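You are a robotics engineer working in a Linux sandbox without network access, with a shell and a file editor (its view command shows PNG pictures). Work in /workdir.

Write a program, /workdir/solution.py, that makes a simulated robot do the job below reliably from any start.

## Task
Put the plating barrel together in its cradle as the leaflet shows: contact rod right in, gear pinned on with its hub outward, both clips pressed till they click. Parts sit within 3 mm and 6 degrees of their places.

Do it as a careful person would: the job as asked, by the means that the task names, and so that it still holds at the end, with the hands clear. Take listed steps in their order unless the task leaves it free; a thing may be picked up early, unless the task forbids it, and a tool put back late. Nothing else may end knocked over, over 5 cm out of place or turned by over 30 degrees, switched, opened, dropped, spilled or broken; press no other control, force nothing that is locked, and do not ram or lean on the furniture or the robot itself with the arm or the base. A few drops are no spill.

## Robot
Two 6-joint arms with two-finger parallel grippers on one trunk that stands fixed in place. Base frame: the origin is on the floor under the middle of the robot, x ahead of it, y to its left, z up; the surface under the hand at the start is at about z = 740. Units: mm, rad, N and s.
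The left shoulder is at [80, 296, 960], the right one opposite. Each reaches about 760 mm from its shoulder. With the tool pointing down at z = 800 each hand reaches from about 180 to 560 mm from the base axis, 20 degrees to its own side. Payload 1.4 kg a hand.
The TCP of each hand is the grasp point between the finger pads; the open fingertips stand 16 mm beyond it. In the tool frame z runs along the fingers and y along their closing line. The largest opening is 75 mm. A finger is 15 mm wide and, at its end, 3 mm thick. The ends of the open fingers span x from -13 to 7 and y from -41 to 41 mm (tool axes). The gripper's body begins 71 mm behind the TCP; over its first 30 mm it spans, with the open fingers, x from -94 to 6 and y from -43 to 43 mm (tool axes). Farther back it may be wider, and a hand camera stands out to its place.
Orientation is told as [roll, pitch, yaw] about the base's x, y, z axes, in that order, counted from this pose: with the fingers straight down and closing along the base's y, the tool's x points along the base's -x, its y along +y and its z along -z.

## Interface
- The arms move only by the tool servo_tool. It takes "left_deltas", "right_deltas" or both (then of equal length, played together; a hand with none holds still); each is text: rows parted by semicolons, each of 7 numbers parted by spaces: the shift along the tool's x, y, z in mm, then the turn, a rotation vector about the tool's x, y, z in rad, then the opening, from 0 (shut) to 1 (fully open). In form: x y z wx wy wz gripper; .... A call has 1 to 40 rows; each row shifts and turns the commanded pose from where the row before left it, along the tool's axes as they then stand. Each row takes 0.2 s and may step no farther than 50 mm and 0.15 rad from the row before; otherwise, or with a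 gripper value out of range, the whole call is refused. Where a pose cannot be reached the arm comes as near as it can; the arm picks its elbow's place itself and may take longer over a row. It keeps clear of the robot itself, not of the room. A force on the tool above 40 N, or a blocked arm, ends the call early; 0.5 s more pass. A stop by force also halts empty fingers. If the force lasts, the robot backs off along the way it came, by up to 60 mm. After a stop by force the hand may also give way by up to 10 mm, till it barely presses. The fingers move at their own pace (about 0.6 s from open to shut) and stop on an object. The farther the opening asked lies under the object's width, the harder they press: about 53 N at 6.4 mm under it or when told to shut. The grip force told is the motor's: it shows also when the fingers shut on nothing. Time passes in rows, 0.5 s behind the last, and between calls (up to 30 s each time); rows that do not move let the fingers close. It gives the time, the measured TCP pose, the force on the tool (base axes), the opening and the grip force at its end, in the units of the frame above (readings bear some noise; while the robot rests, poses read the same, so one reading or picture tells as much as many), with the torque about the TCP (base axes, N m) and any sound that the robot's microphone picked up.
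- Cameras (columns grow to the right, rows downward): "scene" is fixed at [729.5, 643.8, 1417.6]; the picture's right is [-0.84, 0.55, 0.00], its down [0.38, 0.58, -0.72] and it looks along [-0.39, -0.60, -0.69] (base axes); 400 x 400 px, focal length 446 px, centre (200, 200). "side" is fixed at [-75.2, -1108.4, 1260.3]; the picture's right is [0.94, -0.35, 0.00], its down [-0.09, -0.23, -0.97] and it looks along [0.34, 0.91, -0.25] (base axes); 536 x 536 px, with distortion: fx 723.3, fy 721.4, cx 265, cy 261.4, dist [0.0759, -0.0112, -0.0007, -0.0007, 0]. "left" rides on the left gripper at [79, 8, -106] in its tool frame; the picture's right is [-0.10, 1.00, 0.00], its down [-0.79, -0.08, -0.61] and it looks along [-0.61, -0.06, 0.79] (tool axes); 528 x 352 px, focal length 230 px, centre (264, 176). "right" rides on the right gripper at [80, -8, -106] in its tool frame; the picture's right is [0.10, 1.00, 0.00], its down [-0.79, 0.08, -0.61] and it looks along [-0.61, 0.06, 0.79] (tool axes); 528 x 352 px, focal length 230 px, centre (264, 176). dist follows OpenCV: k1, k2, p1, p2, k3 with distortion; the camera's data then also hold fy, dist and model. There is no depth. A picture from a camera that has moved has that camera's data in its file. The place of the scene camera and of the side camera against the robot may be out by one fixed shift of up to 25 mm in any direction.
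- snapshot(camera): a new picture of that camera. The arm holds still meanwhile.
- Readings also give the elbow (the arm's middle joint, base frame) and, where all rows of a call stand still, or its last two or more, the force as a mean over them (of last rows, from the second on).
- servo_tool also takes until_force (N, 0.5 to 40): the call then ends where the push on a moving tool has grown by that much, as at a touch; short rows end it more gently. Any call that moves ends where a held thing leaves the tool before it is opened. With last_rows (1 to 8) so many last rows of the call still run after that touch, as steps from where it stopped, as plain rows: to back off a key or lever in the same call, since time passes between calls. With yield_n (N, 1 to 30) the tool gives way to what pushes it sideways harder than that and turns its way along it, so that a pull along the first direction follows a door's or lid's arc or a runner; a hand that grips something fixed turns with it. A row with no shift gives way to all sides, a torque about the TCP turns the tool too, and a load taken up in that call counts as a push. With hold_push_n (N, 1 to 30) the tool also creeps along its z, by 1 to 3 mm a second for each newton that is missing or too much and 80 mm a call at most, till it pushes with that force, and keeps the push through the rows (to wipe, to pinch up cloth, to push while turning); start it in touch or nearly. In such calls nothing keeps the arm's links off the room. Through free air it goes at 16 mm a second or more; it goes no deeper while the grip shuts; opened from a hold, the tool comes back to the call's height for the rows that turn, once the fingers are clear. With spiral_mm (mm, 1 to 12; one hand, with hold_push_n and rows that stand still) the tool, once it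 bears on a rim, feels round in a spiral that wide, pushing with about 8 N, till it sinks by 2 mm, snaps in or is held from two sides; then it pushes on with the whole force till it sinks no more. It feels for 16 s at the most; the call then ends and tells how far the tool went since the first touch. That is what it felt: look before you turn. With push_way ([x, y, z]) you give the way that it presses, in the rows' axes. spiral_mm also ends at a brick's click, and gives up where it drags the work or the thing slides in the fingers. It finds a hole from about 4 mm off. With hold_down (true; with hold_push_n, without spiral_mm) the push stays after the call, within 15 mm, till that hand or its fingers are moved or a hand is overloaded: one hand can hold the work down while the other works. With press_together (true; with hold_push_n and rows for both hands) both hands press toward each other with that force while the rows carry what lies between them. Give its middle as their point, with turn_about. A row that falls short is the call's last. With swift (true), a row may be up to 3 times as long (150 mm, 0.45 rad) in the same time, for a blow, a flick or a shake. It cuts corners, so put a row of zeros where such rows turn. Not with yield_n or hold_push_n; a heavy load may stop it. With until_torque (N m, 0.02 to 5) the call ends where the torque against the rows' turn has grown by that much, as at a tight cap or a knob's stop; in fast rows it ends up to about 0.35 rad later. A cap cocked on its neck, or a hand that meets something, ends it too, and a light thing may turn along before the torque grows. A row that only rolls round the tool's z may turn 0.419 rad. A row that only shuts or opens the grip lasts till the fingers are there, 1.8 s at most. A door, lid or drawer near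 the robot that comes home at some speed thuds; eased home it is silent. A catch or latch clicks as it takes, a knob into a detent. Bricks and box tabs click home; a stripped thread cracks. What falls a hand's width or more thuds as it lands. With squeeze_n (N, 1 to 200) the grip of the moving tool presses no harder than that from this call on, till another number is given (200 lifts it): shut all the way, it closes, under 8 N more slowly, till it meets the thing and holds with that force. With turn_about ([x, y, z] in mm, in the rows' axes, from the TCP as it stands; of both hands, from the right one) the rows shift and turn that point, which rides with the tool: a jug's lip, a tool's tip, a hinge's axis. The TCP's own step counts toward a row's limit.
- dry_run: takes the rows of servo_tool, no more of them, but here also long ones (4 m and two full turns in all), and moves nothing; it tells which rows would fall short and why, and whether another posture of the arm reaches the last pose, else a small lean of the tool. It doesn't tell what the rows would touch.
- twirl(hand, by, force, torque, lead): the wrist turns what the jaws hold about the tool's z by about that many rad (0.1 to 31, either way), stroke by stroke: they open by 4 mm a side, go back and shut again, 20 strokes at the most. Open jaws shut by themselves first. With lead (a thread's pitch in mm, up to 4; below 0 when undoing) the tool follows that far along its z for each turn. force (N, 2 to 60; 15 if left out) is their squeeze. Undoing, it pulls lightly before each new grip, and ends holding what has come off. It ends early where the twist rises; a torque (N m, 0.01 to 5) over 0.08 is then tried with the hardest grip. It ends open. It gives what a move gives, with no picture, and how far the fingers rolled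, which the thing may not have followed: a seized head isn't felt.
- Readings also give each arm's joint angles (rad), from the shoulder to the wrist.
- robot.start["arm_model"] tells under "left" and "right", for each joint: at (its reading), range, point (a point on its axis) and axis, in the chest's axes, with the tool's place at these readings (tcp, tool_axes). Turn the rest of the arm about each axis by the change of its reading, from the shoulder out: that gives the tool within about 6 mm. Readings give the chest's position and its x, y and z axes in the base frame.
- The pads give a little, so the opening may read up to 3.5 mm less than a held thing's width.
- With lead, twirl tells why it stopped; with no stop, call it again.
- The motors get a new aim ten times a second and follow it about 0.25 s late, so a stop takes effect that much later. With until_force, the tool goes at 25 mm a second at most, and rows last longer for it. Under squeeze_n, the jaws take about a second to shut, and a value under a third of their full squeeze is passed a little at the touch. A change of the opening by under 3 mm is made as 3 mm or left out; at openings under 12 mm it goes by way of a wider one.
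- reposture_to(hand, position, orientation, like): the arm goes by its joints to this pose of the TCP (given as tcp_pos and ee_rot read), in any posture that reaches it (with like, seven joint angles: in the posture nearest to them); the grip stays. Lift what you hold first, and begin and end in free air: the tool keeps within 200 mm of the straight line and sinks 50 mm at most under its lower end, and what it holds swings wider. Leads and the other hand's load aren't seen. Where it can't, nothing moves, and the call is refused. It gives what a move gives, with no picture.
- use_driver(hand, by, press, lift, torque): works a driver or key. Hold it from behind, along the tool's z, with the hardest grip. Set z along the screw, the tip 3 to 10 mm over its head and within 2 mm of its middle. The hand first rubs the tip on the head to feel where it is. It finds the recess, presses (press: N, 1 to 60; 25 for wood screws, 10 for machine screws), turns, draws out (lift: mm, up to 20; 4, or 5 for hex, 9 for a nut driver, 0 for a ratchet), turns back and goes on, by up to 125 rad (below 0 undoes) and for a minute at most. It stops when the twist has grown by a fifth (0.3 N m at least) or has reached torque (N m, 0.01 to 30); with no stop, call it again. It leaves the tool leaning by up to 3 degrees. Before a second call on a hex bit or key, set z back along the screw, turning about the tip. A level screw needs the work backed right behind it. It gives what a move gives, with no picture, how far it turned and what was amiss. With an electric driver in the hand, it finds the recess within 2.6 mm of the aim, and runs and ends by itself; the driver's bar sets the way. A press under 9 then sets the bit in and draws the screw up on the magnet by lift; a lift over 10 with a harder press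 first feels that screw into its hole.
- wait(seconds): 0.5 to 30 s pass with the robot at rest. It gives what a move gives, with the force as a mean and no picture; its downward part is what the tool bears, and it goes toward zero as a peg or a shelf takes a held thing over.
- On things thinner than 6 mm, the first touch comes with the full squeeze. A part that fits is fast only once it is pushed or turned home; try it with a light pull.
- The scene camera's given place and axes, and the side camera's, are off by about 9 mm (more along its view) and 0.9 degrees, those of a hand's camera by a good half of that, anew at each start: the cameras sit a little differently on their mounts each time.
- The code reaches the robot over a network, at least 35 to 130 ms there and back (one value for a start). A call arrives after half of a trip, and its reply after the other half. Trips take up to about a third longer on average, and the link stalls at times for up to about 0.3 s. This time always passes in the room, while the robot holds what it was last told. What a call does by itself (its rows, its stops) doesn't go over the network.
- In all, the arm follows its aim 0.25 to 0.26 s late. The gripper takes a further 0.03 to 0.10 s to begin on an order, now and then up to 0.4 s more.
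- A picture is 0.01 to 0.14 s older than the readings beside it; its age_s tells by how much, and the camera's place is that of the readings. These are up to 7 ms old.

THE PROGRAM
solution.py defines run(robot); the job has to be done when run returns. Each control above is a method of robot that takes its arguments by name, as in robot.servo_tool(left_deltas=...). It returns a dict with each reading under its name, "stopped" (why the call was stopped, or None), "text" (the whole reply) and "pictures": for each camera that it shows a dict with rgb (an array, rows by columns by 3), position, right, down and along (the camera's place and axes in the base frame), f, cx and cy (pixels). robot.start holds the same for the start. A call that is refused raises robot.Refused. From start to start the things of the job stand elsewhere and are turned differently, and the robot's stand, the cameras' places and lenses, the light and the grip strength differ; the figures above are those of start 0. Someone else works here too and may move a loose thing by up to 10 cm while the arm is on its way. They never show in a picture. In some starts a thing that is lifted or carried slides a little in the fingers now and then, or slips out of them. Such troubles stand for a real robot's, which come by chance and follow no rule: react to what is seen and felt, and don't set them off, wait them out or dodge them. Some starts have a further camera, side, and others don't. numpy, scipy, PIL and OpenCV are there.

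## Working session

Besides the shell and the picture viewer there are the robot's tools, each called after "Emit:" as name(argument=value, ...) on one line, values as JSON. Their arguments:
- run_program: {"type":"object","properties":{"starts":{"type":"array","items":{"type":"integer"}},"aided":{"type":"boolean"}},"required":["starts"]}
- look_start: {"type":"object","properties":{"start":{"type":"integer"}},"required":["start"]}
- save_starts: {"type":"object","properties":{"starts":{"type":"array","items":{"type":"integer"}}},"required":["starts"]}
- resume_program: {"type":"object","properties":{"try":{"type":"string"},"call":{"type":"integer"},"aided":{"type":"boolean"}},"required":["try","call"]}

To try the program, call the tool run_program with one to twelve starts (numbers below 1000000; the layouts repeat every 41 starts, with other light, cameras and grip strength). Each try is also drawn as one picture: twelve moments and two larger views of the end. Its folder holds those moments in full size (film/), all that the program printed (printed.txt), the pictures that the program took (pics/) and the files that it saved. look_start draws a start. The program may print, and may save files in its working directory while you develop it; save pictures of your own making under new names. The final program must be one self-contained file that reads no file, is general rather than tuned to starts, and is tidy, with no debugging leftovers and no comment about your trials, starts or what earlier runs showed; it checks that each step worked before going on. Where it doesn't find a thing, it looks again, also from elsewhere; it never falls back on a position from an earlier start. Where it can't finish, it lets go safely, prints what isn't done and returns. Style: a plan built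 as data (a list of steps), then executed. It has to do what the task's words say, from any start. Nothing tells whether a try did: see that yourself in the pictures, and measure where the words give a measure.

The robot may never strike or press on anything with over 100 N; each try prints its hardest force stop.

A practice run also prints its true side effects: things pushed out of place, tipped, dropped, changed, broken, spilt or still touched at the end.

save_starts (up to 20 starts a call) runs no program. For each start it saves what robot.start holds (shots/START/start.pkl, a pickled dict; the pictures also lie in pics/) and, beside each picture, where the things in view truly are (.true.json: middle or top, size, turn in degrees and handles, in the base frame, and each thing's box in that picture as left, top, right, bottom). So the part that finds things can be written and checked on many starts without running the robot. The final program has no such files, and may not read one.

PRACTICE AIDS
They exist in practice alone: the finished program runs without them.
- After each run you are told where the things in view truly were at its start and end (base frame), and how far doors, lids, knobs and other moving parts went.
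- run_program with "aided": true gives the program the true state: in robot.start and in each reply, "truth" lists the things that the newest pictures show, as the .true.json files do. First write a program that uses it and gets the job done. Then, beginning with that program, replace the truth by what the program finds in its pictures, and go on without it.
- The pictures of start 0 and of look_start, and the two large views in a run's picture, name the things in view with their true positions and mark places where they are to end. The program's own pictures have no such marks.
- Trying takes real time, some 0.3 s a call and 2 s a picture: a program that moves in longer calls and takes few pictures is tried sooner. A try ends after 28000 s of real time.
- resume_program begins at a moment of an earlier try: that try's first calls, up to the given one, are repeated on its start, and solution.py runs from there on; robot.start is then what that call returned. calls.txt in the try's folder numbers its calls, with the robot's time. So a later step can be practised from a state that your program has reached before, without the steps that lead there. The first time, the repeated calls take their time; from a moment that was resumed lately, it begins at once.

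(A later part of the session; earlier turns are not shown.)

```bash
cd /workdir; cat src/e_motion.py src/f_sight.py
```

```text
# ---------------------------------------------------------------- moving

class Trouble(Exception):
    """A move or a step did not come off."""


class NoWay(Trouble):
    """A move was not begun, or the arm could not go all the way."""


TROUBLES = (Trouble, ValueError, IndexError)    # the last two arise where a search leaves nothing to choose from


def ease(n):
    """Fractions of a way, for n rows that start and end softly."""
    t = np.arange(1, n + 1) / n
    return t * t * (3 - 2 * t)


def thread(stations, fractions):
    """Postures along a way of straight pieces in joint space."""
    stations = np.array(stations)
    lengths = np.linalg.norm(np.diff(stations, axis=0) * [3, 3, 2.5, 1.5, 1.3, 1], axis=1) + 1e-9
    ends = np.r_[0, np.cumsum(lengths)]
    return np.stack([np.interp(fractions * ends[-1], ends, column) for column in stations.T], -1)


class Mover:
    """Moves the arms between the obstacles that are known."""

    ELBOW_ROOM = 18.0    # the robot itself keeps its limbs farther from the other arm than their size asks for

    def __init__(self, robot):
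        self.robot = robot
        self.arms = {hand: Arm(hand, robot.start) for hand in HANDS}
        self.random = np.random.default_rng(0)
        self.things = [Thing(step.kind) for step in PLAN]
        self.fixtures = {"robot": (blocks(((-70, 175), (-440, 440), (790, 850)), ((-110, 10), (-60, 60), (790, 1700))), HERE)}
        self.clicked = False

    def other(self, arm):
        return self.arms["right" if arm.hand == "left" else "left"]

    def obstacles(self, but=()):
        fixed = [(shape, pose, 0) for name, (shape, pose) in self.fixtures.items() if name not in but]
        return fixed + [(thing.kind.shape, thing.pose, 3 * (thing.state == "loose")) for thing in self.things
                        if thing.pose is not None and thing.state != "held" and thing not in but]

    def room(self, arm, postures, width, load=None, but=(), alone=False, daring=0):
        """How far the arm stays from everything. Only the fingers and their load may come down to the table.

        daring is how much of the margin that is built into the arm's balls may be given up.
        """
        middles, radii = arm.balls(postures, width, load)
        least = clearance(middles, radii - np.minimum(daring, 0.6 * radii), self.obstacles(but))
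        if "table" not in but:
            least = np.minimum(least, (middles[..., 2] - radii - TABLE - 8 * (radii > 6.5)).min(-1))
        if not alone:
            other = self.other(arm)
            least = np.minimum(least, self.arms_apart(middles, radii, *other.balls(other.posture, other.opening, other.load)))
        return least

    def arms_apart(self, middles, radii, centres, sizes):
        """About how far the balls of one arm stay from those of the other."""
        radii, sizes = (each + self.ELBOW_ROOM * (each > 40) for each in (radii, sizes))
        few = (sizes > 15) | (np.arange(len(sizes)) % 9 == 0)
        return apart(middles, radii, centres[..., few, :], sizes[few].clip(min=20))

    def send(self, arm, poses):
        """Command these poses of the tool, one a row."""
        for first in range(0, len(poses), 40):
            some = poses[first:first + 40]
            rows = np.c_[untwist(inv(np.concatenate([[arm.told], some[:-1]])) @ some), np.full(len(some), arm.opening / 75)]
            text = ";".join(" ".join(f"{value:.6f}" for value in row) for row in rows)
            try:
                reply = self.robot.servo_tool(**{arm.hand + "_deltas": text})
            except self.robot.Refused as refusal:
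                raise Trouble(f"the {arm.hand} arm refused a move ({refusal})") from refusal
            for each in self.arms.values():
                each.read(reply)
            arm.told = some[-1]
            self.clicked |= any(word in str(reply.get("heard")) for word in ("snap", "click"))
            if arm.emptied or reply["stopped"] or "out of reach" in reply["text"]:
                arm.forget_command()
                if arm.emptied:
                    raise Trouble(f"the {arm.thing.kind.name} slipped out of the fingers")
                raise (Trouble if reply["stopped"] else NoWay)(f"the {arm.hand} arm stopped: {reply['stopped'] or 'out of reach'}")

    def follow(self, arm, postures, rest=2):
        poses = shift(arm.trim[:3]) @ chain(arm.base, postures)[-1] @ twist(arm.trim * [0, 0, 0, 1, 1, 1])
        before = np.concatenate([[arm.told], poses[:-1]])
        far, turn = gap(before, poses)
        pieces = np.ceil(np.maximum(far / 44, turn / 0.135) + 1e-9).astype(int)
        self.send(arm, np.concatenate([*map(between, before, poses, pieces)] + [poses[-1:]] * rest))
        arm.aimed = postures[-1]

    def glide(self, arm, tool, pace=10.0, rest=1):
        """Take the tool straight to a pose, by about pace mm a row."""
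        start = arm.frames(arm.aimed)[-1]
        far, turn = gap(start, tool)
        way = start @ twist(np.outer(ease(2 + int(max(far, turn * 250) / pace)), untwist(inv(start) @ tool)))
        postures, reach = arm.reach(way)
        if reach[-1] < 0.012 or reach.min() < 0:
            raise Trouble(f"the {arm.hand} arm cannot reach there")
        self.follow(arm, postures, rest)

    def miss(self, arm, tool, point, free=np.zeros(3), give=np.inf):
        """What the readings miss of a pose at a point of the tool, but for so much give along a free direction."""
        miss = put(tool, point) - put(arm.tool(), point)
        return miss - free * np.clip(miss @ free, -give, give)

    def correct(self, arm, tool, point, miss, slack=0.0):
        """Trim the command by a miss at a point of the tool; the first millimetres of slack are left as they are."""
        now = arm.tool()
        miss = unit(miss) * max(0, np.linalg.norm(miss) - slack)
        turn = untwist(inv(now) @ tool)[3:] * (0 if slack else 0.4)
        limits = np.array([9, 9, 9, 0.04, 0.04, 0.04])
        arm.trim = np.clip(arm.trim + np.r_[0.7 * miss - now[:3, :3] @ np.cross(turn, point), turn], -limits, limits)

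    def aim(self, arm, tool, point, tries, *free):
        """Glide to a pose and work off the joints' lag."""
        self.glide(arm, tool)
        for _ in range(tries):
            miss = self.miss(arm, tool, point, *free)
            if np.linalg.norm(miss) < 0.75:
                break
            self.correct(arm, tool, point, miss)
            self.glide(arm, tool, rest=0)

    def route(self, arm, goal, margin):
        """A way to a posture that keeps the margin wherever its two ends allow."""
        def room(postures):
            return self.room(arm, postures, max(arm.opening, arm.width), arm.load)

        ends = np.array([arm.posture, goal])
        tools = arm.frames(ends)[-1]
        at_ends = np.minimum(room(ends), margin) - 2
        straightest, lifted = min(STRETCHED, ends[:, 2].min() - 0.04), []
        for end, tool in zip(ends, tools):
            postures, reach = arm.reach(shift(0, 0, np.arange(0, 200, 30)) @ tool)
            lifted.append([end] + [p for p, r in zip(postures[1:], reach[1:]) if r > 0.05 and p[2] > straightest])
        for attempt in range(400):
            if attempt < 7:
                via = [some[min(attempt, len(some) - 1)] for some in lifted]
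            else:
                first, last = (some[self.random.integers(len(some))] for some in lifted)
                high = [p + self.random.normal(size=6) * min(0.5, 0.004 * attempt) for p in (first, last)]
                for posture, tuck in zip(high, self.random.uniform(0, min(1, attempt / 60), 2)):
                    posture[1:4] += tuck * (np.array([-0.2, 0.0, -0.8]) - posture[1:4])
                via = [first, *np.clip(high, LOW + 0.08, HIGH - 0.08), last]
            way = [ends[0], *via, goal]
            postures = thread(way, np.linspace(0, 1, 70))
            distance, turn = gap(arm.frames(postures)[-1][:, None], tools)
            allowed = (at_ends + 0.12 * np.maximum(distance, 100 * turn)).min(1).clip(max=margin)
            allowed = np.minimum(allowed, allowed * (1 if attempt < 200 else 0.6))
            if postures[:, 2].min() > straightest and (room(postures) >= allowed - 0.5).all():
                return way
        raise NoWay(f"no free way for the {arm.hand} arm")

    def travel(self, arm, goal, margin=22.0):
        way = self.route(arm, goal, margin)
        poses = chain(arm.base, thread(way, np.linspace(0, 1, 41)))[-1]
        far, turn = gap(poses[:-1], poses[1:])
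        arm.trim = np.zeros(6)
        self.follow(arm, thread(way, ease(3 + int(np.maximum(far / 32, turn / 0.11).sum()))))
        far, turn = gap(arm.told, chain(arm.base, arm.posture)[-1])
        if far > 14 or turn > 0.09:
            arm.forget_command()
            self.follow(arm, goal[None])

    def park(self, arm):
        if np.abs(arm.posture - arm.park).max() > 0.1:
            self.travel(arm, arm.park)

    def grip(self, arm, opening):
        arm.opening = float(np.clip(opening, 0, 75))
        self.send(arm, np.array([arm.told] * 2))


# ---------------------------------------------------------------- looking

BLURS = (2.5, 1.5, 1, 0.7, 0.5)
FAINT, FAIR = 0.1, 0.24    # marks for a part that is worth a closer look, and for one that counts as seen


class Sight:
    """A picture of a hand camera, with the posture in which it was taken.

    Covers are what blocks the camera's sight: (shape, view, growth) each.
    """

    def __init__(self, arm, data):
        self.arm, self.posture, self.width = arm, arm.posture, arm.width
        self.picture = Picture(data)
        self.gripper = gripper_shape(arm.side, arm.width)
        self.drum = None

    @property
    def camera(self):
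        return self.arm.frames(self.posture)[-1] @ self.arm.mount

    def covers(self, things=(), grow=1.0):
        """The hand and other things, (shape, pose) each."""
        back = inv(self.camera)
        return [(self.gripper, inv(self.arm.mount), 1.5)] + [(shape, back @ pose, grow) for shape, pose in things]

    def shows(self, points, covers):
        return self.picture.open_to(put(inv(self.camera), points), covers)

    def distance(self, point):
        return np.linalg.norm(point - self.camera[:3, 3])

    def on_level(self, pixels, height):
        """Where the pixels' rays come down to this height."""
        camera = self.camera
        rays = self.picture.rays(pixels) @ camera[:3, :3].T
        return camera[:3, 3] + rays * ((height - camera[2, 3]) / np.minimum(rays[:, 2:], -1e-3))

    def fit(self, shape, pose, covers, prior, reach, blurs=BLURS, rate=None):
        """Fit a shape that may lie up to reach mm from the pose. The fit's pose is a view."""
        view = inv(self.camera) @ pose
        guesses = [view]
        if reach:
            middle = put(view, bound(np.vstack(shape.hulls))[:3])
            spread = 2.5 if reach > 8 else 1.5
            step = np.linalg.norm(middle) / self.picture.focal * spread
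            across = np.arange(-np.ceil(reach / step), np.ceil(reach / step) + 1) * step
            rolls = np.linspace(-1, 1, 5) * reach / 500 if reach > 8 else [0]
            x, y, z, roll = combos(across, across, (-0.35 * reach, 0, 0.35 * reach), rolls)
            moves = shift(np.c_[x, y, 0 * x] + np.outer(z, unit(middle))) @ about(middle, spin(2, roll))
            guesses += self.picture.search(shape, view, moves, covers, spread, 4)
        return max((Fit(shape, self.picture, covers, guess, view, prior, blurs) for guess in guesses),
                   key=rate or (lambda fit: fit.quality * min(1, fit.amount / 100) ** 0.5))

    def tinted(self, kind, marks):
        """Which of a part's marks, given in the camera's frame, have their tint."""
        groups = np.split(self.picture.project(marks), len(kind.tints), -2)
        return np.concatenate([self.picture.at(self.picture.tinted(tint, self.arm.cast), pixels)
                               for tint, pixels in zip(kind.tints, groups)], -1)

    def paint(self, kind, view, covers):
        """The share of a part's marks that have its tint, and the share of them that is in sight."""
        marks = put(view, kind.marks)
        seen = self.picture.open_to(marks, covers)
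        due, found = (each.reshape(len(kind.tints), -1).sum(1) for each in (seen, seen & self.tinted(kind, marks)))
        return found.sum() / max(1, due.sum()) * all(found[due > 8]), seen.mean()

    def rate(self, kind, fit, covers):
        """How sure the fit of a part is that may be largely hidden."""
        return fit.quality * min(1, 0.4 + self.paint(kind, fit.pose, covers)[0]) * min(1, fit.amount / 25)

    def judge(self, kind, pose, covers, reach=0, height=0.8, tilt=0.012, blurs=BLURS):
        """Fit a part that lies near the pose, about as high and as level; gives how sure that is, and the pose."""
        prior = turned(sure(8, 8, height, tilt, tilt, 0.15), shift(-put(pose, kind.middle)) @ pose)
        fit = self.fit(kind.shape, pose, covers, prior, reach, blurs, lambda each: self.rate(kind, each, covers)
                       * (1 - 0.2 * np.tanh(gap(self.camera @ each.pose, pose)[0] / 8)))
        paint, seen = self.paint(kind, fit.pose, covers)
        return fit.quality * min(1, 0.25 + paint) * min(1, seen / 0.7) * min(1, fit.amount / 15), self.camera @ fit.pose

    def propped(self, kind, mark, pose, covers):
        """The judgement of a fallen part, or a clearly better one in which it leans on something."""
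        if kind.falls:
            other, leaning = self.judge(kind, pose, covers, 0, 12, 0.3, (6, 6, 4, 4, *BLURS))
            if other > 1.25 * mark and put(leaning, np.vstack(kind.shape.hulls))[:, 2].min() > TABLE - 4:
                return other / 1.25, leaning
        return mark, pose

    def find_again(self, thing, covers, reach):
        judged = self.judge(thing.kind, thing.pose, covers, reach)
        return self.propped(thing.kind, *judged, covers) if thing.upset else judged

    def tell_apart(self, kind, pose, covers):
        """Of a part's pose and those in which it looks much the same, the one that suits the picture best."""
        def merit(mark, pose):
            _, pixels, normals, weights = self.picture.outline(kind.shape, inv(self.camera) @ pose, covers)
            return 0.3 * mark + self.picture.agreement(pixels, normals, weights, 1.5) if len(pixels) else 0

        judged = [self.judge(kind, pose @ twin, covers) for twin in [HERE, *kind.twins]]
        merits = [merit(*each) for each in judged]
        return pose if max(merits) < merits[0] + 0.01 else judged[np.argmax(merits)][1]

    def leads(self, kind, covers):
        """The pixels of patches that have the kind's tint and might be a part of it."""
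        rows, columns = np.nonzero(self.picture.tinted(kind.tints[0], self.arm.cast)[::2, ::2])
        points = self.on_level(2.0 * np.c_[columns, rows], TABLE + put(kind.rests[0], kind.anchor)[2])
        rays = points - self.camera[:3, 3]
        good = (np.linalg.norm(rays, axis=1) < 480) & (unit(rays)[:, 2] < -0.42)
        good[good] = self.shows(points[good], covers)
        rows, columns, points = rows[good], columns[good], points[good]
        mask = np.zeros(self.picture.size[::-1] // 2, np.uint8)
        mask[rows, columns] = 1
        labels = cv2.connectedComponents(cv2.dilate(mask, np.ones((3, 3), np.uint8)))[1][rows, columns]
        found = []
        for label in np.unique(labels):
            some = labels == label
            area = some.sum() * (2 * self.distance(points[some].mean(0)) / self.picture.focal) ** 2
            if some.sum() > 3 and 0.01 < area / kind.size ** 2 < 1.5:
                found.append(2.0 * np.c_[columns[some], rows[some]])
        return sorted(found, key=len, reverse=True)[:4]

    def explains(self, kind, pose, patch):
        """The share of a patch that a part in this pose would fill."""
        grain = self.distance(pose[:3, 3]) / self.picture.focal
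        back = inv(pose) @ self.camera
        return kind.shape.hides(back[:3, 3], put(back, 2000 * self.picture.rays(patch)), 2 * grain).mean()

    def recognise(self, kind, rest, patch, covers, upset=False):
        """Try a part in every turn around a patch; gives the best judgement."""
        picture, back = self.picture, inv(self.camera)
        anchor = put(rest, kind.anchor)
        spot = self.on_level(patch.mean(0)[None], TABLE + anchor[2])[0]
        grain = self.distance(spot) / picture.focal
        step = max(kind.size / 40, 1.5 * grain)
        spread = 1.5 if step < 2 * grain else 2.5 if step < 3.5 * grain else 4
        across = np.arange(-np.ceil(0.27 * kind.size / step), np.ceil(0.27 * kind.size / step) + 1) * step
        slides = np.c_[tuple(combos(across, across, [0]))]
        moves = (slides @ back[:3, :3].T).astype(np.float32)[:, None]
        alike = ((rest @ kind.turns @ inv(rest))[:, 2, 2] > 0.999).sum()
        tries = []
        for yaw in np.arange(0, 2 * np.pi / alike, min(0.2, 2.5 * step / kind.size)):
            pose = shift(spot) @ spin(2, yaw) @ shift(-anchor) @ rest
            points, _, normals, weights = picture.outline(kind.shape, back @ pose, covers)
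            if len(points) > 10:
                paint = self.tinted(kind, put(back @ pose, kind.marks) + moves).mean(1)
                likely = np.argsort(-paint)[:250]
                few = slice(None, None, 1 + len(points) // 100)
                pixels = picture.project(put(back @ pose, points[few]).astype(np.float32) + moves[likely])
                marks = picture.agreement(pixels, normals[few], weights[few], spread) * (0.25 + paint[likely])
                tries.append((marks.max(), shift(slides[likely[marks.argmax()]]) @ pose))
        tries.sort(key=lambda each: -each[0])
        judged = [self.judge(kind, pose, covers) for _, pose in tries[:8]]
        judged += [self.propped(kind, *each, covers) for each in judged[:4] if upset]
        return max(((mark * min(1, self.explains(kind, pose, patch) / 0.9) ** 2, pose) for mark, pose in judged),
                   key=lambda each: each[0], default=(0, None))
```

```bash
cd /workdir; cat src/g_look.py
```

```text
def from_above(steepness):
    return lambda directions: -np.abs(directions[:, 2] - steepness)


class Looker(Mover):
    """Finds the drum, by it the errors of the arms and of their cameras, and then the loose parts."""

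    def __init__(self, robot):
        super().__init__(robot)
        self.sights = [Sight(arm, robot.start["pictures"][hand]) for hand, arm in self.arms.items()]
        self.drum, self.hints = None, []
        unknown = blocks(((200, 1200), (-900, 900), (TABLE, TABLE + 130)))
        unknown.solid([(x, y, z) for x, z in ((510, TABLE), (1200, TABLE), (1200, 1660)) for y in (-900, 900)])
        self.fixtures["unknown"] = (unknown, HERE)

    def snap(self, arm):
        return Sight(arm, self.robot.snapshot(camera=arm.hand)["pictures"][arm.hand])

    def in_the_way(self, but=()):
        """The things that are known well enough to count as covers."""
        fixed = [each for name, each in self.fixtures.items() if name not in ("robot", "unknown", *but)]
        return fixed + [(thing.kind.shape, thing.pose) for thing in self.things
                        if thing.trust > 0.2 and thing.state != "held" and thing not in but]

    def vantages(self, arm, target, distances, margin, count=1500):
        """Free postures in which the hand's camera has the target clear of the fingers, and the camera's poses."""
        draw = self.random.uniform
        turns = (spin(2, draw(-np.pi, np.pi, count)) @ spin(0, self.random.normal(0, 0.35, count))
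                 @ spin(1, draw(-0.9, 0.7, count)) @ DOWN @ arm.mount)
        rays = unit(np.c_[draw(-0.25, 0.25, count), draw(-0.42, -0.2, count), np.ones(count)])
        turns[:, :3, 3] = target
        cameras = turns @ shift(-rays * draw(*distances, (count, 1)))
        postures, reach = arm.reach(cameras @ inv(arm.mount))
        good = (reach > 0.12) & (postures[:, 2] > STRETCHED)
        good[good] = self.room(arm, postures[good], 75, alone=not self.other(arm).thing) > margin
        return postures[good], cameras[good]

    def take(self, arm):
        """Make way for this arm, unless the other is at work."""
        if not self.other(arm).thing:
            self.park(self.other(arm))

    def look_at(self, target, distances, liking, but=()):
        """Take a picture of the target with a free hand; liking rates the directions from the target to the camera."""
        blockers, choices = self.in_the_way(but), []
        blockers += [(gripper_shape(arm.side, arm.width), arm.tool()) for arm in self.arms.values() if arm.thing]
        for arm in [arm for arm in self.arms.values() if not arm.thing]:
            postures, cameras = self.vantages(arm, target, distances, 24)
            merits = (liking(unit(cameras[:, :3, 3] - target)) + self.random.normal(0, 0.04, len(cameras))
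                      - 0.06 * np.abs(postures - arm.posture).max(1) + 0.1 * arm.side * np.tanh((target[1] - self.drum[1, 3]) / 100))
            choices += [(merits[k], arm, postures[k], cameras[k, :3, 3]) for k in np.argsort(-merits)[:60]]
        unblocked = ((arm, posture) for _, arm, posture, eye in sorted(choices, key=lambda choice: -choice[0])
                     if not any(shape.hides(put(inv(pose), eye), put(inv(pose), target[None]))[0] for shape, pose in blockers))
        for arm, posture in itertools.islice(unblocked, 3):
            self.take(arm)
            arm.opening = 75
            with suppress(NoWay):
                self.travel(arm, posture)
                return self.snap(arm)
        return self.look_at(target, 1.3 * np.array(distances), liking, but) if distances[0] < 250 else None

    # ---- the drum and the arms' errors

    def seat_camera(self, arm):
        """Where the camera sits on the hand, from the fingers in its pictures."""
        pictures = [s.picture for s in self.sights if s.arm is arm and s.width > 74]
        edges = gripper_shape(arm.side, 75)
        edges.solids = []
        nominal = inv(nominal_mount(arm.side))
        moves = shift(*combos(np.arange(-12, 12.1, 1.5), np.arange(-12, 12.1, 1.5), np.arange(-21, 22, 3)))
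        guesses = [inv(arm.mount)] + pictures[-1].search(edges, nominal, moves, keep=2)
        fits = [Fit(edges, pictures, (), guess, nominal, sure(8, 8, 8, 0.008, 0.008, 0.008), BLURS) for guess in guesses]
        arm.mount = inv(max(fits, key=lambda fit: fit.quality).pose)

    def spot_drum(self, sight, places, reach):
        prior = sure(*[reach] * 3, *[reach / 600] * 3)
        fit = max((sight.fit(DRUM, place, sight.covers(), prior, reach, (4, *BLURS)) for place in places),
                  key=lambda fit: fit.quality * min(1, fit.amount / 100))
        if fit.quality > 0.37 and fit.amount > 100:
            sight.drum = fit
        return sight.drum

    def calibrate(self):
        """The drum's place and the arms' errors that best explain all sights of the drum."""
        groups = []
        for arm in self.arms.values():
            seen = [s for s in self.sights if s.arm is arm and s.drum]
            spread = [np.linalg.inv(s.drum.information + sure(*[9] * 3, *[0.05] * 3))
                      + np.diag(np.square([0.4] * 3 + [0.002] * 3)) for s in seen]
            groups.append((arm, np.array([s.posture for s in seen]), np.array([s.drum.pose for s in seen]), spread))

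        def unpack(x):
            return shift(x[36], x[37], TABLE + 68) @ spin(2, x[38]), x[:36].reshape(2, 18) * Arm.DOUBT

        def misses(x):
            drum, errors = unpack(x)
            out = [x[:36]]
            for (arm, postures, views, spread), e in zip(groups, errors):
                if len(views):
                    miss = untwist(inv(arm.frames(postures, e)[-1] @ arm.mount @ views) @ drum)
                    out.append(np.linalg.solve(np.linalg.cholesky(spread), miss[..., None]).ravel())
            return np.concatenate(out)

        guess = np.r_[np.concatenate([arm.errors / Arm.DOUBT for arm in self.arms.values()]), self.drum[:2, 3], 0]
        self.drum, errors = unpack(least_squares(misses, guess, loss="soft_l1", f_scale=2.5, x_scale="jac").x)
        for arm, e in zip(self.arms.values(), errors):
            arm.errors = e
        self.fixtures.update(drum=(DRUM, self.drum), jig=(JIG, self.drum))

    def find_drum(self):
        middle = (490, 50, TABLE + 68)
        places = shift(*combos((-95, 0, 95), (-100, 0, 100), [0])) @ shift(middle)
        for attempt in range(6):
            arm = self.arms[HANDS[attempt % 2]]
            postures, cameras = self.vantages(arm, middle, (340, 400), 40)
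            steep = unit(cameras[:, :3, 3] - middle)[:, 2]
            self.take(arm)
            self.travel(arm, postures[np.argmax(steep - 0.15 * np.abs(postures - arm.posture).max(1))], 40)
            sight = self.snap(arm)
            self.sights.append(sight)
            self.seat_camera(arm)
            if self.spot_drum(sight, places, 60):
                self.drum = sight.camera @ sight.drum.pose
                self.calibrate()
                unknown = blocks(((-300, 600), (-900, 900), (-68, 22)))
                unknown.solid([(x, y, z) for x, z in ((130, -68), (325, 200), (600, 200), (600, -68)) for y in (-330, 330)])
                self.fixtures["unknown"] = (unknown, self.drum)
                return
        raise Trouble("the drum was not found")

    def learn_arm(self, arm, wanted=7):
        """Look at the drum in very different postures."""
        self.take(arm)
        for attempt in range(wanted + 5):
            seen = [s.posture for s in self.sights if s.arm is arm and s.drum]
            if len(seen) >= wanted:
                break
            margin = 25 if len(seen) > 2 else 45
            postures, _ = self.vantages(arm, self.drum[:3, 3], (210, 330), margin)
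            novelty = np.linalg.norm((postures[:, None] - np.array(seen or [arm.posture])) * [3, 2, 2, 1, 1.5, 0.7], axis=2)
            effort = np.abs(postures - arm.posture).max(1)
            self.travel(arm, postures[np.argmax(np.minimum(novelty.min(1), 2.2) * bool(seen) - 0.35 * effort)], margin)
            self.sights.append(self.snap(arm))
            if not seen:
                self.seat_camera(arm)
            if self.spot_drum(self.sights[-1], [self.drum], 20 if len(seen) > 2 else 45):
                self.calibrate()
        if len(seen) < 4:
            raise Trouble(f"the {arm.hand} camera did not show the drum")
        self.seat_camera(arm)
        self.calibrate()
        self.learn_cast(arm)

    def learn_cast(self, arm):
        """The chroma that this camera gives to the lit parts of the drum."""
        points, samples = put(self.drum, np.c_[tuple(combos(range(-21, 22, 7), range(-66, 67, 6), (0, 20, 45)))]), []
        for sight in self.sights:
            if sight.arm is arm and sight.drum:
                pixels = sight.picture.project(put(inv(sight.camera), points[sight.shows(points, sight.covers())]))
                light = sight.picture.at(sight.picture.rgb, pixels).max(1)
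                samples.append(sight.picture.at(sight.picture.chroma, pixels)[(light > np.median(light)) & (light < 245)])
        arm.cast = tuple(np.median(np.vstack(samples), 0))

    def find_leaflet(self):
        """The leaflet is only an obstacle. Without a clear sight of it, all the room behind the drum counts as one."""
        x, y, yaw = combos(np.arange(125, 200, 4), np.arange(-130, 131, 5), np.arange(-5, 6) * DEG)
        poses, marks, total = self.drum @ shift(x, y, -68) @ spin(2, yaw), 0, 0
        for sight in self.sights:
            back = inv(sight.camera)
            points, _, normals, weights = sight.picture.outline(LEAFLET, back @ poses[len(poses) // 2],
                                                                sight.covers(self.in_the_way()))
            if len(points) > 10:
                marks += weights.sum() * sight.picture.agreement(sight.picture.project(put(back @ poses, points)),
                                                                 normals, weights, 2.5)
                total += weights.sum()
        if np.max(marks) > 0.3 * total:
            self.fixtures["leaflet"] = (LEAFLET, poses[np.argmax(marks)])
        else:
            behind = Shape(8.0)
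            behind.solid(put(poses[np.abs(x - 145) < 2], np.vstack(LEAFLET.hulls)).reshape(-1, 3).round())
            self.fixtures["leaflet"] = (behind, HERE)

    # ---- the loose parts

    def on_table(self, point):
        x, y, _ = put(inv(self.drum), point)
        return -200 < x < 400 and -560 < y < 340

    def scan(self, sight, kinds):
        """Bring the places of the loose parts of these kinds up to date from one picture."""
        for kind in kinds:
            things = [thing for thing in self.things if thing.kind is kind and thing.state == "loose"]
            covers = sight.covers(self.in_the_way(things), 2.0) if things else None
            for thing in things:
                if thing.pose is not None and sight.distance(thing.middle) < 330:
                    mark, pose = sight.find_again(thing, covers, 5)
                    if mark > FAIR:
                        self.note(thing, sight, mark, pose)
                    elif sight.shows(put(thing.pose, kind.marks), covers).mean() > 0.8:
                        thing.trust *= 0.4
            for patch in sight.leads(kind, covers) if things else ():
                place = sight.on_level(patch, TABLE + 10).mean(0)
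                known = any(thing.sight is sight and sight.explains(kind, thing.pose, patch) > 0.6 for thing in things)
                if known and sight.distance(place) > 250 or not self.on_table(place):
                    continue
                mark, pose = sight.recognise(kind, kind.rests[0], patch, covers)
                if mark and kind.holder and things[0].moved:
                    mark *= gap(pose, self.fixtures.get(kind.name + " holder", (None, pose))[1])[0] < 15
                for rest in (*kind.rests[1:], *kind.falls) if any(thing.upset for thing in things) else ():
                    other, lying = sight.recognise(kind, rest, patch, covers, True)
                    if other > 1.15 * mark:
                        mark, pose = other / 1.1, lying
                if mark > FAIR:
                    near = [thing for thing in things if thing.pose is not None
                            and np.linalg.norm(thing.middle - put(pose, kind.middle)) < 0.45 * kind.size]
                    self.note(min(near or things, key=lambda thing: thing.trust), sight, mark, pose, True)
                elif mark > FAINT and not known:
                    self.hints.append((mark, kind, place))

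    def note(self, thing, sight, mark, pose, rival=False):
        trust = mark * min(1, 240 / sight.distance(pose[:3, 3])) ** 0.5
        if trust > thing.trust * (1 if rival or thing.sight is sight else 0.85):
            thing.pose, thing.trust, thing.sight = pose, trust, sight
            kind = thing.kind
            if kind.holder and abs(pose[2, 3] - TABLE - kind.rests[0][2, 3]) < 3.5 and not thing.moved:
                self.fixtures[kind.name + " holder"] = (kind.holder, pose)

    def search(self, missing, near=None, looks=16):
        """Look over the table, first around the place given and by turns at hints, while missing() lists any kinds."""
        spots = put(self.drum, np.c_[tuple(combos(range(-165, 300, 25), range(-480, 320, 25), [-58]))])
        centre, width = (put(self.drum, (0, -50, 0)), (170, 270)) if near is None else (near, (110, 110))
        unseen = 1 / (1 + (((spots - centre)[:, :2] / width) ** 2).sum(1)) ** 2
        unseen[clearance(spots[:, None], 0, [(*self.fixtures[name], 0) for name in ("drum", "leaflet")]) < 8] = 0
        close, visited = np.linalg.norm(spots[:, None] - spots, axis=2) < 110, []
        for look in range(looks):
            if not missing():
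                break
            best = np.argmax((close @ unseen) * (unseen > 0.3 * unseen.max()))
            hints = [(mark, place) for mark, kind, place in self.hints
                     if kind in missing() and all(np.linalg.norm(place - other) > 40 for other in visited)]
            if hints and look % 2 == (near is None):
                visited.append(max(hints, key=lambda hint: hint[0])[1])
                sight = self.look_at(visited[-1], (160, 230), from_above(0.92))
            else:
                sight = self.look_at(spots[best], (220, 300), from_above(0.95))
                unseen[close[best]] *= 0.8 if sight else 0.2
            if sight:
                self.scan(sight, KINDS)
                rays = spots - sight.camera[:3, 3]
                plain = (np.linalg.norm(rays, axis=1) < 380) & (unit(rays)[:, 2] < -0.6)
                unseen[plain & sight.shows(spots, sight.covers(self.in_the_way(), 6))] *= 0.12
        self.hints.clear()

    def survey(self):
        self.find_drum()
        for arm in self.arms.values():
            self.learn_arm(arm)
        self.find_leaflet()
        self.sights.clear()
        self.search(lambda: [thing.kind for thing in self.things if thing.trust < FAIR], looks=10)
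        del self.fixtures["unknown"]

    def locate(self, kind):
        """A loose part of this kind, freshly seen from close by."""
        things = [thing for thing in self.things if thing.kind is kind and thing.state == "loose"]

        def likeliest():
            return max(things, key=lambda thing: thing.trust)

        def missing():
            return [kind] * int(likeliest().trust < 0.15)

        for _ in range(6):
            if missing():
                lost = likeliest()
                lost.upset = True
                self.search(missing, None if lost.pose is None else lost.middle)
            if missing():
                break
            thing, reach = likeliest(), 120 + 0.5 * kind.size
            self.hints.clear()
            sight = self.look_at(thing.middle, (reach, reach + 50), from_above(0.75 if kind is BAFFLE else 0.92), things)
            if sight:
                for each in things:
                    each.trust = min(each.trust, FAIR)
                self.scan(sight, [kind] + [other for other in KINDS if other is not kind])
                if likeliest().sight is sight and likeliest().trust > FAIR:
                    thing = likeliest()
                    thing.pose = sight.tell_apart(kind, thing.pose, sight.covers(self.in_the_way([thing])))
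                    return thing
            thing.trust *= 0.75
        raise Trouble(f"the {kind.name} was not found")
```

```bash
cd /workdir; cat src/h_plan.py src/i_handle.py
```

```text
# ---------------------------------------------------------------- choosing hands and grips

@dataclass(eq=False)
class Choice:
    merit: float
    arm: Arm
    grip: int               # the number of one of the part's grips
    goal: np.ndarray        # the part's pose: in the drum's frame for a seat, else in the room's
    then: "Choice" = None   # the other hand's share, if the part is passed on to it there


class Planner(Looker):
    HOVER = 26.0    # the distance from the mouth to which parts are carried
    OVERRUN = 4.0   # the room that fingers need beyond the seat, lest they bear the push for a click themselves
    SPARE = 11.0    # by so much the fingers are opened wider than a part
    ASUNDER = 90.0  # the straight way on which the hands meet and part again

    def fitness(self, arm, ways, widths, but, close, daring=0):
        """How well the arm can go through each row of tool poses; minus infinity where it cannot."""
        if len(ways) > 300:
            halves = zip(np.array_split(ways, 2), np.array_split(widths, 2))
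            return np.concatenate([self.fitness(arm, *half, but, close, daring) for half in halves])
        postures, reach = arm.reach(ways)
        reach, merits = reach.min(1), np.full(len(ways), -np.inf)
        good = (reach > 0.07) & (np.abs(np.diff(postures, axis=1)).max((1, 2)) < 0.7)
        for width in np.unique(widths[good]):
            some = np.flatnonzero(good & (widths == width))
            some = some[self.room(arm, postures[some], width, but=but, alone=True, daring=daring).min(1) > 0.3]
            wide = self.room(arm, postures[some], width, but=(*but, *close), alone=True).min(1)
            merits[some] = 0.6 + 0.45 * np.log(np.minimum(1, reach[some] / 0.3)) + 0.1 * np.minimum(wide, 10) + 0.25 * np.minimum(wide, 0)
        return merits - 5 * np.maximum(0, STRETCHED + 0.15 - postures[..., 2].min(1))

    def on_the_table(self, arm, thing, tools, widths):
        """The fitness of tool poses for taking the thing up, or for setting it down."""
        ways = shift(0, 0, np.array([0, 15, thing.lift])) @ tools[:, None]
        return self.fitness(arm, ways, widths + self.SPARE, [thing], ["table", thing.kind.name + " holder"], 3)

    def at_the_seat(self, arm, thing, step):
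        """For each grip the best fitness for putting the part in, and the seat's turn that gives it."""
        kind = thing.kind
        seats = step.seat @ kind.turns
        usable = np.flatnonzero(np.isfinite(kind.shorts))
        depths = np.linspace(kind.shorts[usable] - self.OVERRUN * step.clicks, step.entry + self.HOVER, 3).T
        ways = self.drum @ shift(-depths[..., None] * step.way) @ (seats[:, None] @ kind.grips[usable])[:, :, None]
        ways = ways.reshape(-1, 3, 4, 4)
        close = ["drum"] + [other for other in self.things if other.state == "placed"]
        merits = np.full((len(seats), len(kind.grips)), -np.inf)
        merits[:, usable] = self.fitness(arm, ways, np.tile(kind.widths[usable] + 7, len(seats)), [thing], close).reshape(len(seats), -1)
        return merits.max(0), seats[merits.argmax(0)]

    def choose(self, thing, step):
        """The best way to put the thing in; else to set it down where there will be one. True for the former."""
        kind = thing.kind
        options = [(arm, self.on_the_table(arm, thing, thing.pose @ kind.grips, kind.widths) - kind.costs - thing.shunned,
                    *self.at_the_seat(arm, thing, step)) for arm in self.arms.values()]
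        choices = []
        for arm, taking, placing, seats in options:
            merits = taking + placing + self.random.normal(0, 0.02, len(taking))
            k = merits.argmax()
            choices.append(Choice(merits[k], arm, k, seats[k]))
        direct = max(choices, key=lambda choice: choice.merit)
        if direct.merit > 0.3:
            return direct, True
        if thing.overturned:
            direct = max(direct, self.exchange(thing, *options), self.exchange(thing, *options[::-1]),
                         key=lambda choice: choice.merit)
        detour = self.detour(thing, options)
        if detour.merit > direct.merit + 0.8 + 0.4 * max(0, thing.detours - 1):
            return detour, False
        return direct, True

    def few(self, merits, count):
        """The numbers of some good grips that are not all alike."""
        merits = merits + self.random.normal(0, 0.25, len(merits))
        best = np.argsort(-merits)[:count]
        return best[merits[best] > -np.inf]

    def exchange(self, thing, giving, receiving, count=20000):
        """A way to take the thing with one hand and to pass it to the other in the air, which can then put it in."""
        kind, draw = thing.kind, self.random.uniform
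        (giver, taking, _, _), (taker, _, placing, seats) = giving, receiving
        placing, radii = placing - kind.costs, hand_balls(0)[:, 3]
        pairs = np.array(combos(self.few(taking, 20), self.few(placing, 60)))
        if pairs.size:
            hands = np.array([put(grip, hand_balls(width + self.SPARE)[:, :3]) for grip, width in zip(kind.grips, kind.widths)])
            pairs = pairs[:, apart(hands[pairs[0]], radii, hands[pairs[1]], radii) > 6]
        if not pairs.size:
            return Choice(-np.inf, None, 0, None)
        grips = self.random.choice(pairs, count, axis=1)
        poses = frame(Rotation.from_quat(self.random.normal(size=(count, 4))).as_matrix(),
                      draw((290, -90, 920), (430, 90, 1070), (count, 3))) @ shift(-kind.middle)
        merits, bodies = np.minimum(taking[grips[0]], placing[grips[1]] + 1.5), []
        for arm, grip in zip((giver, taker), grips):
            ways = (poses @ kind.grips[grip])[:, None] @ shift(0, 0, [0, -self.ASUNDER])
            left = merits > -np.inf
            merits[left] += self.fitness(arm, ways[left], kind.widths[grip[left]] + self.SPARE, [thing], []) - 1.6
        best = np.argsort(-merits)[:200]
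        for arm, grip in zip((giver, taker), grips):
            middles, radii = arm.balls(arm.reach(poses[best] @ kind.grips[grip[best]])[0], 75)
            bodies += [middles[:, radii > 15], radii[radii > 15]]
        merits[best] += 0.1 * np.minimum(0, self.arms_apart(*bodies) - 25)
        k = best[merits[best].argmax()]
        return Choice(merits[k], giver, grips[0, k], poses[k], Choice(merits[k], taker, grips[1, k], seats[grips[1, k]]))

    def free_places(self, thing, rest, count):
        """Poses on the table, in front of the drum or beside it, well away from other things."""
        draw = self.random.uniform
        poses = (self.drum @ shift(draw(-140, 100, 3000), draw(-300, 280, 3000), -68) @ spin(2, draw(-np.pi, np.pi, 3000))
                 @ shift(-put(rest, thing.kind.middle) * [1, 1, 0]) @ rest)
        inside = put(inv(self.drum) @ poses, thing.kind.balls[:, :3])
        free = clearance_at(poses, thing.kind.balls, self.obstacles([thing])) > 18
        return poses[free & (inside[..., 0].min(1) > -155) & (inside[..., 1].max(1) < 295)][:count]

    def detour(self, thing, options):
        """A way to set the thing down elsewhere, so that it can be taken anew and put in."""
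        kind, best = thing.kind, Choice(-np.inf, None, 0, None)

        def best_for(arm, poses, grips, merits):
            pose, grip = combos(np.arange(len(poses)), grips)
            table = self.on_the_table(arm, thing, poses[pose] @ kind.grips[grip], kind.widths[grip]) + merits[grip]
            table = table.reshape(len(poses), -1)
            return table.max(1), grips[table.argmax(1)]

        for rest in kind.rests[bool(kind.holder):]:
            poses = self.free_places(thing, rest, 200)
            again = np.full(len(poses), -np.inf)
            too_low = np.where(lowest(rest @ kind.grips, hand_balls(30)) > 0.3, 0, np.inf)
            for arm, _, placing, _ in options:
                grips = self.few(placing - kind.costs - too_low, 24)
                if len(grips) and len(poses):
                    again = np.maximum(again, best_for(arm, poses, grips, placing - kind.costs)[0])
            poses, again = poses[again > -np.inf], again[again > -np.inf]
            for arm, taking, _, _ in options:
                grips = self.few(taking - too_low, 24)
                if len(grips) and len(poses):
                    merits, grips = best_for(arm, poses, grips, taking)
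                    merits = np.minimum(merits, again) + 0.2 * again
                    k = merits.argmax()
                    if merits[k] > best.merit:
                        best = Choice(merits[k], arm, grips[k], poses[k])
        return best

    def stroke(self, arm, thing):
        """The best way for the shut fingertips to draw a part out, rising lest it jam: merit, arm and six tool poses."""
        kind, fingers, tall = thing.kind, hand_balls(0)[len(PALM):], min(thing.height, 13)
        anchor = put(thing.pose, kind.anchor)
        homeward = unit((put(self.drum, (-60, 230 * np.sign(anchor[1] - self.drum[1, 3]), 0)) - anchor) * [1, 1, 0])

        def rate(figures):
            astray, back, height, azimuth, lean, roll = figures.T
            headings = spin(2, astray)[:, :3, :3] @ homeward
            starts = (shift(anchor - back[:, None] * headings) @ spin(2, azimuth) @ spin(1, -lean) @ spin(2, roll)
                      @ DOWN @ shift(0, 0, -16))
            starts[:, 2, 3] += TABLE + height - lowest(starts, fingers * [1, 1, 1, 0])
            run = (back[:, None] + 30) * headings + (tall - 2) * EZ
            ways = shift(run[:, None] * np.c_[[0, 0, 0, 0.5, 1, 1]]) @ starts[:, None] @ shift(0, 0, [-50, -22, 0, 0, 0, -40])
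            merits = (np.cos(astray) - back / 80 - height / 15
                      + clearance_at(shift(30 * headings) @ thing.pose, kind.balls, self.obstacles([thing]), 12.0) / 15)
            free = clearance_at(ways[:, 1:3].reshape(-1, 4, 4), fingers, [(kind.shape, thing.pose, 0)], 5.0).reshape(-1, 2).min(1) > 2
            merits[free] += self.fitness(arm, shift(0, 0, 2) @ ways[free], np.zeros(free.sum()), [thing], ["table"])
            return np.where(free, merits, -np.inf), ways

        low = np.array([-2.2, 10, 0.3 * tall - 2, -1.6, 0.2, -2.1])
        high = np.array([2.2, 12 + 0.6 * kind.size, 0.6 * tall - 2, 1.6, 1.15, 2.1])
        figures = self.random.uniform(low, high, (12000, 6))
        for spread in (0.08, 0.04, 0.02):
            best = figures[np.argsort(-rate(figures)[0])[:20]]
            figures = np.vstack([best, (best + self.random.normal(0, spread, (60, 20, 6)) * (high - low)).reshape(-1, 6)]).clip(low, high)
        merits, ways = rate(figures)
        return merits.max(), arm, ways[merits.argmax()]


# ---------------------------------------------------------------- taking parts up and setting them down

class Handler(Planner):
    PADS = np.array([0.0, 0.0, 10.0])

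    def back_out(self, arm):
        """Leave a tight place by the straight way that was noted on going in."""
        way_out, arm.way_out = arm.way_out, None
        if way_out is not None:
            way = between(arm.frames(arm.aimed)[-1], way_out, 12)
            for tool in way[arm.reach(way)[1] > 0.02][-1:]:
                self.glide(arm, tool)

    def relax(self, arm):
        """Stop pressing on anything."""
        arm.trim = np.zeros(6)
        self.follow(arm, np.array([arm.posture]), rest=1)

    def lower(self, arm, tool, heights=(20, 13, 7, 3, 0), up=EZ):
        """Come down to a pose by way of these heights; gives how far above it the hand was held up."""
        self.aim(arm, shift(heights[0] * up) @ tool, self.PADS, 2)
        for height in (*heights[1:], -3, -6):
            goal = shift(height * up) @ tool
            self.glide(arm, goal, rest=0)
            lag = -self.miss(arm, goal, self.PADS) @ up
            if min(lag, 4) + 0.5 * arm.force[2] > 5.3 or lag > 9 or height <= 0 and height + lag < 3.5:
                break
            self.correct(arm, goal, self.PADS, self.miss(arm, goal, self.PADS, up))
        return height + lag

    def rake(self, thing):
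        """Draw a part that no hand can take well toward the open table with the shut fingertips."""
        merit, arm, (above, _, start, _, end, away) = max((self.stroke(arm, thing) for arm in self.arms.values()),
                                                          key=lambda stroke: stroke[0])
        thing.rakings += 1
        if merit == -np.inf:
            raise Trouble(f"no hand can reach the {thing.kind.name}")
        self.take(arm)
        arm.opening = 0
        self.travel(arm, arm.reach(above)[0])
        arm.way_out = above
        self.lower(arm, start, (26, 18, 11, 5, 0), -start[:3, 2])
        arm.way_out, thing.pose, thing.shunned = away, shift(0.5 * (end - start)[:3, 3] * [1, 1, 0]) @ thing.pose, 0.0
        self.glide(arm, end, 3)
        self.back_out(arm)

    def approach(self, arm, thing, tool, width):
        """Bring the open hand over a tool pose at a part, and measure the part's pose once more from there."""
        kind, above = thing.kind, arm.reach(shift(0, 0, LIFT) @ tool)[0]
        self.take(arm)
        arm.opening = next((wide for wide in (75, 60, 45) if wide > width + self.SPARE
                            and self.room(arm, above[None], wide, but=[thing])[0] > 6), width + self.SPARE)
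        self.travel(arm, above)
        sight = self.snap(arm)
        covers = sight.covers(self.in_the_way([thing]))
        for reach, least in ((6, 0.2), (13, FAIR)):
            mark, pose = sight.find_again(thing, covers, reach)
            pose = sight.tell_apart(kind, pose, covers)
            far, turn = gap(pose, thing.pose)
            if mark > least and far < reach + 2 and turn < 0.3:
                thing.pose = pose
                return
        thing.trust *= 0.5
        self.scan(sight, [kind])
        raise Trouble(f"the {kind.name} is not where it was")

    def seize(self, thing, choice, pose):
        """Shut the fingers on a part, and tell by their width whether they have it."""
        arm, kind = choice.arm, thing.kind
        grip, width = kind.grips[choice.grip], kind.widths[choice.grip]
        x, _, z = self.miss(arm, pose @ grip, self.PADS) @ (pose @ grip)[:3, :3]
        self.grip(arm, 0)
        thing.moved = True
        if not (max(width - 4.5, 1.5) < arm.width < width + 2.5 or np.isinf(kind.shorts[choice.grip]) and arm.width > 1.2):
            self.grip(arm, max(width + self.SPARE, arm.width + 6))
            raise Trouble(f"the fingers missed the {kind.name}")
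        arm.thing, arm.held, arm.gripped = thing, shift(x, 0, z) @ inv(grip), arm.width
        thing.state, self.clicked = "held", False

    def take_up(self, thing, choice):
        arm, kind = choice.arm, thing.kind
        grip, width = kind.grips[choice.grip], kind.widths[choice.grip]
        self.approach(arm, thing, thing.pose @ grip, width)
        sink = 3 if thing.height < 6 else 0.8
        tool = shift(0, 0, -sink) @ thing.pose @ grip
        arm.opening, arm.way_out = width + self.SPARE, shift(0, 0, thing.lift) @ tool
        far, turn = gap(kind.grips[:, None], kind.turns @ grip)
        thing.shunned = thing.shunned + (0.4 / (1 + (far / 4) ** 2 + (turn / 0.3) ** 2)).max(1)
        if self.lower(arm, tool) > sink + 3.7:
            raise Trouble(f"the fingers met something above the {kind.name}")
        self.seize(thing, choice, thing.pose)
        self.back_out(arm)
        thing.lift = LIFT

    def pass_on(self, thing, choice):
        """Hold the part out, and let the other hand take it."""
        giver, taker, kind = choice.arm, choice.then.arm, thing.kind
        grip, width = kind.grips[choice.then.grip], kind.widths[choice.then.grip]
        self.travel(giver, giver.reach(choice.goal @ inv(giver.held))[0])
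        pose = giver.tool() @ giver.held
        taker.opening, taker.way_out = min(75, width + 2 * self.SPARE), None
        self.travel(taker, taker.reach(pose @ grip @ shift(0, 0, -self.ASUNDER))[0])
        taker.way_out = taker.tool()
        for back, reach in ((45, 14), (24, 5)):
            self.aim(taker, pose @ grip @ shift(0, 0, -back), self.PADS, 1)
            sight = self.snap(taker)
            covers = sight.covers([(gripper_shape(giver.side, giver.width), pose @ inv(giver.held))], 2.0)
            fit = sight.fit(kind.shape, pose, covers, sure(*[reach / 2] * 3, *[reach / 100] * 3), reach,
                            rate=lambda each: sight.rate(kind, each, covers))
            if sight.rate(kind, fit, covers) < 0.2:
                raise Trouble(f"the {kind.name} is not seen in the {giver.hand} hand")
            pose = sight.camera @ fit.pose
        taker.opening = width + self.SPARE
        self.aim(taker, pose @ grip @ shift(0, 0, -18), self.PADS, 2)
        self.aim(taker, pose @ grip, self.PADS, 1)
        self.seize(thing, choice.then, pose)
        taker.way_out, giver.way_out, giver.thing = None, giver.tool() @ shift(0, 0, -self.ASUNDER), None
        self.grip(giver, giver.width + self.SPARE)
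        self.back_out(giver)
        self.park(giver)

    def hold(self, arm, along, turn):
        """What is known of a part that may have slid and turned so far along the pads, in its own frame."""
        return turned(sure(along, 0.5, along, 0.012, turn, 0.012), shift(-self.PADS) @ arm.held)

    def fit_held(self, sight, arm, view, covers, prior, unsure=EXACT):
        """Fit a held part where it is thought to be, and where it may have slid. Gives mark, fit and the prior used.

        unsure is what is known of the hand's own pose in this picture.
        """
        kind, tool = arm.thing.kind, view @ inv(arm.held)
        x, z, turn = combos(np.arange(-9, 9.1, 1.5), np.arange(-6, 12.1, 1.5), np.arange(-0.4, 0.41, 0.025))
        slides = tool @ shift(x, 0, z) @ about(self.PADS, spin(1, turn)) @ inv(tool)
        tries = [(view, prior)] + [(guess, chained(prior, self.hold(arm, 4, 0.15)))
                                   for guess in sight.picture.search(kind.shape, view, slides, covers)]
        fits = [Fit(kind.shape, sight.picture, covers, guess, view, chained(known, unsure), BLURS) for guess, known in tries]
        marks = np.array([sight.rate(kind, fit, covers) for fit in fits])
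        best = np.argmax(np.r_[1.3 * marks[0] + 0.03, marks[1:]])
        return marks[best], fits[best], tries[best][1]

    def see_held(self, sight):
        """Bring the part's pose in the hand up to date; false if it is not seen, or not where it was."""
        arm, before = sight.arm, sight.arm.held
        mark, fit, _ = self.fit_held(sight, arm, inv(arm.mount) @ arm.held, sight.covers(self.in_the_way(), 0.0),
                                     self.hold(arm, 1.1, 0.015))
        if mark > 0.2:
            arm.held = arm.mount @ fit.pose
        return mark > 0.2 and np.linalg.norm(put(arm.held, arm.thing.kind.tip) - put(before, arm.thing.kind.tip)) < 2.8

    def let_go(self, arm, state, trust):
        """Open the fingers as far as there is room, and back out; the part stays where it is."""
        thing = arm.thing
        self.relax(arm)
        opening = next((arm.width + spare for spare in (20, 15, 11)
                        if self.room(arm, arm.posture[None], arm.width + spare + 3, but=[thing, "table"])[0] > 0), arm.width + 7)
        poses = arm.tool() @ arm.held @ thing.kind.turns
        resting = (poses[:, 2, :3] @ np.array(thing.kind.rests)[:, 2, :3].T).max(1)
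        thing.pose, thing.state, thing.trust, arm.thing = poses[resting.argmax()], state, trust, None
        self.grip(arm, opening)
        self.back_out(arm)

    def set_down(self, arm, pose):
        self.travel(arm, arm.reach(shift(0, 0, LIFT) @ pose @ inv(arm.held))[0])
        if arm.thing.kind.plain:
            self.see_held(self.snap(arm))
        tool = shift(0, 0, -1) @ pose @ inv(arm.held)
        arm.way_out = shift(0, 0, LIFT) @ tool
        for aside in (0, 2.2, -2.2):
            if self.lower(arm, tool @ shift(0, aside, 0), (37, 31, 25, 19, 13, 7, 3, 0)) < 12:
                break
        self.let_go(arm, "loose", 0.4)

    def put_away(self, arm):
        """Set the held part down where it came from, or else on a free place that suits the hold, if need be tilted."""
        thing, kind = arm.thing, arm.thing.kind
        origins = self.fixtures.get(kind.name + " holder", (None, thing.pose))[1] @ kind.turns
        poses = np.concatenate([self.free_places(thing, rest, 400) for rest in kind.rests])
        poses = poses @ kind.turns[self.random.integers(len(kind.turns), size=len(poses))]
        tilts = self.random.choice((0, 0, 0, -0.3, 0.3, -0.6, 0.6), len(poses))
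        poses = poses @ inv(arm.held) @ spin(1, tilts) @ arm.held
        poses[:, 2, 3] += TABLE - put(poses, np.vstack(kind.shape.hulls))[..., 2].min(1)
        thing.detours += 1
        homely = -1 if origins[0, 2, 3] > TABLE + 50 else 4 if kind is BAFFLE else 1.5 - 0.6 * thing.detours
        poses, gains = np.concatenate([origins, poses]), np.r_[np.full(len(origins), homely), -4 * np.abs(tilts)]
        merits = self.on_the_table(arm, thing, poses @ inv(arm.held), np.full(len(poses), arm.gripped)) + gains
        if merits.max() == -np.inf:
            raise Trouble(f"there is no place to set the {kind.name} down")
        self.set_down(arm, poses[merits.argmax()])

    def recover(self):
        """After trouble: note what was lost, and bring the hands into free air.

        What was lost over the drum may have dropped into its place, and counts as placed till it has been looked at.
        """
        reply = self.robot.wait(seconds=0.8)
        for arm in self.arms.values():
            arm.read(reply)
            if arm.emptied:
                thing, arm.thing = arm.thing, None
                fallen = put(arm.tool() @ arm.held, thing.kind.middle)
                thing.pose, thing.trust = shift(fallen[0], fallen[1], TABLE) @ thing.kind.rests[-1], 0.0
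                thing.state = "placed" if (np.abs(put(inv(self.drum), fallen)[:2]) < (40, 160)).all() else "loose"
        for arm in sorted(self.arms.values(), key=lambda arm: bool(arm.thing)):
            try:
                if arm.thing and self.clicked:
                    self.let_go(arm, "placed", 1.0)
                self.back_out(arm)
                if self.other(arm).thing:
                    self.park(arm)
            except Trouble as trouble:
                print(trouble)
```

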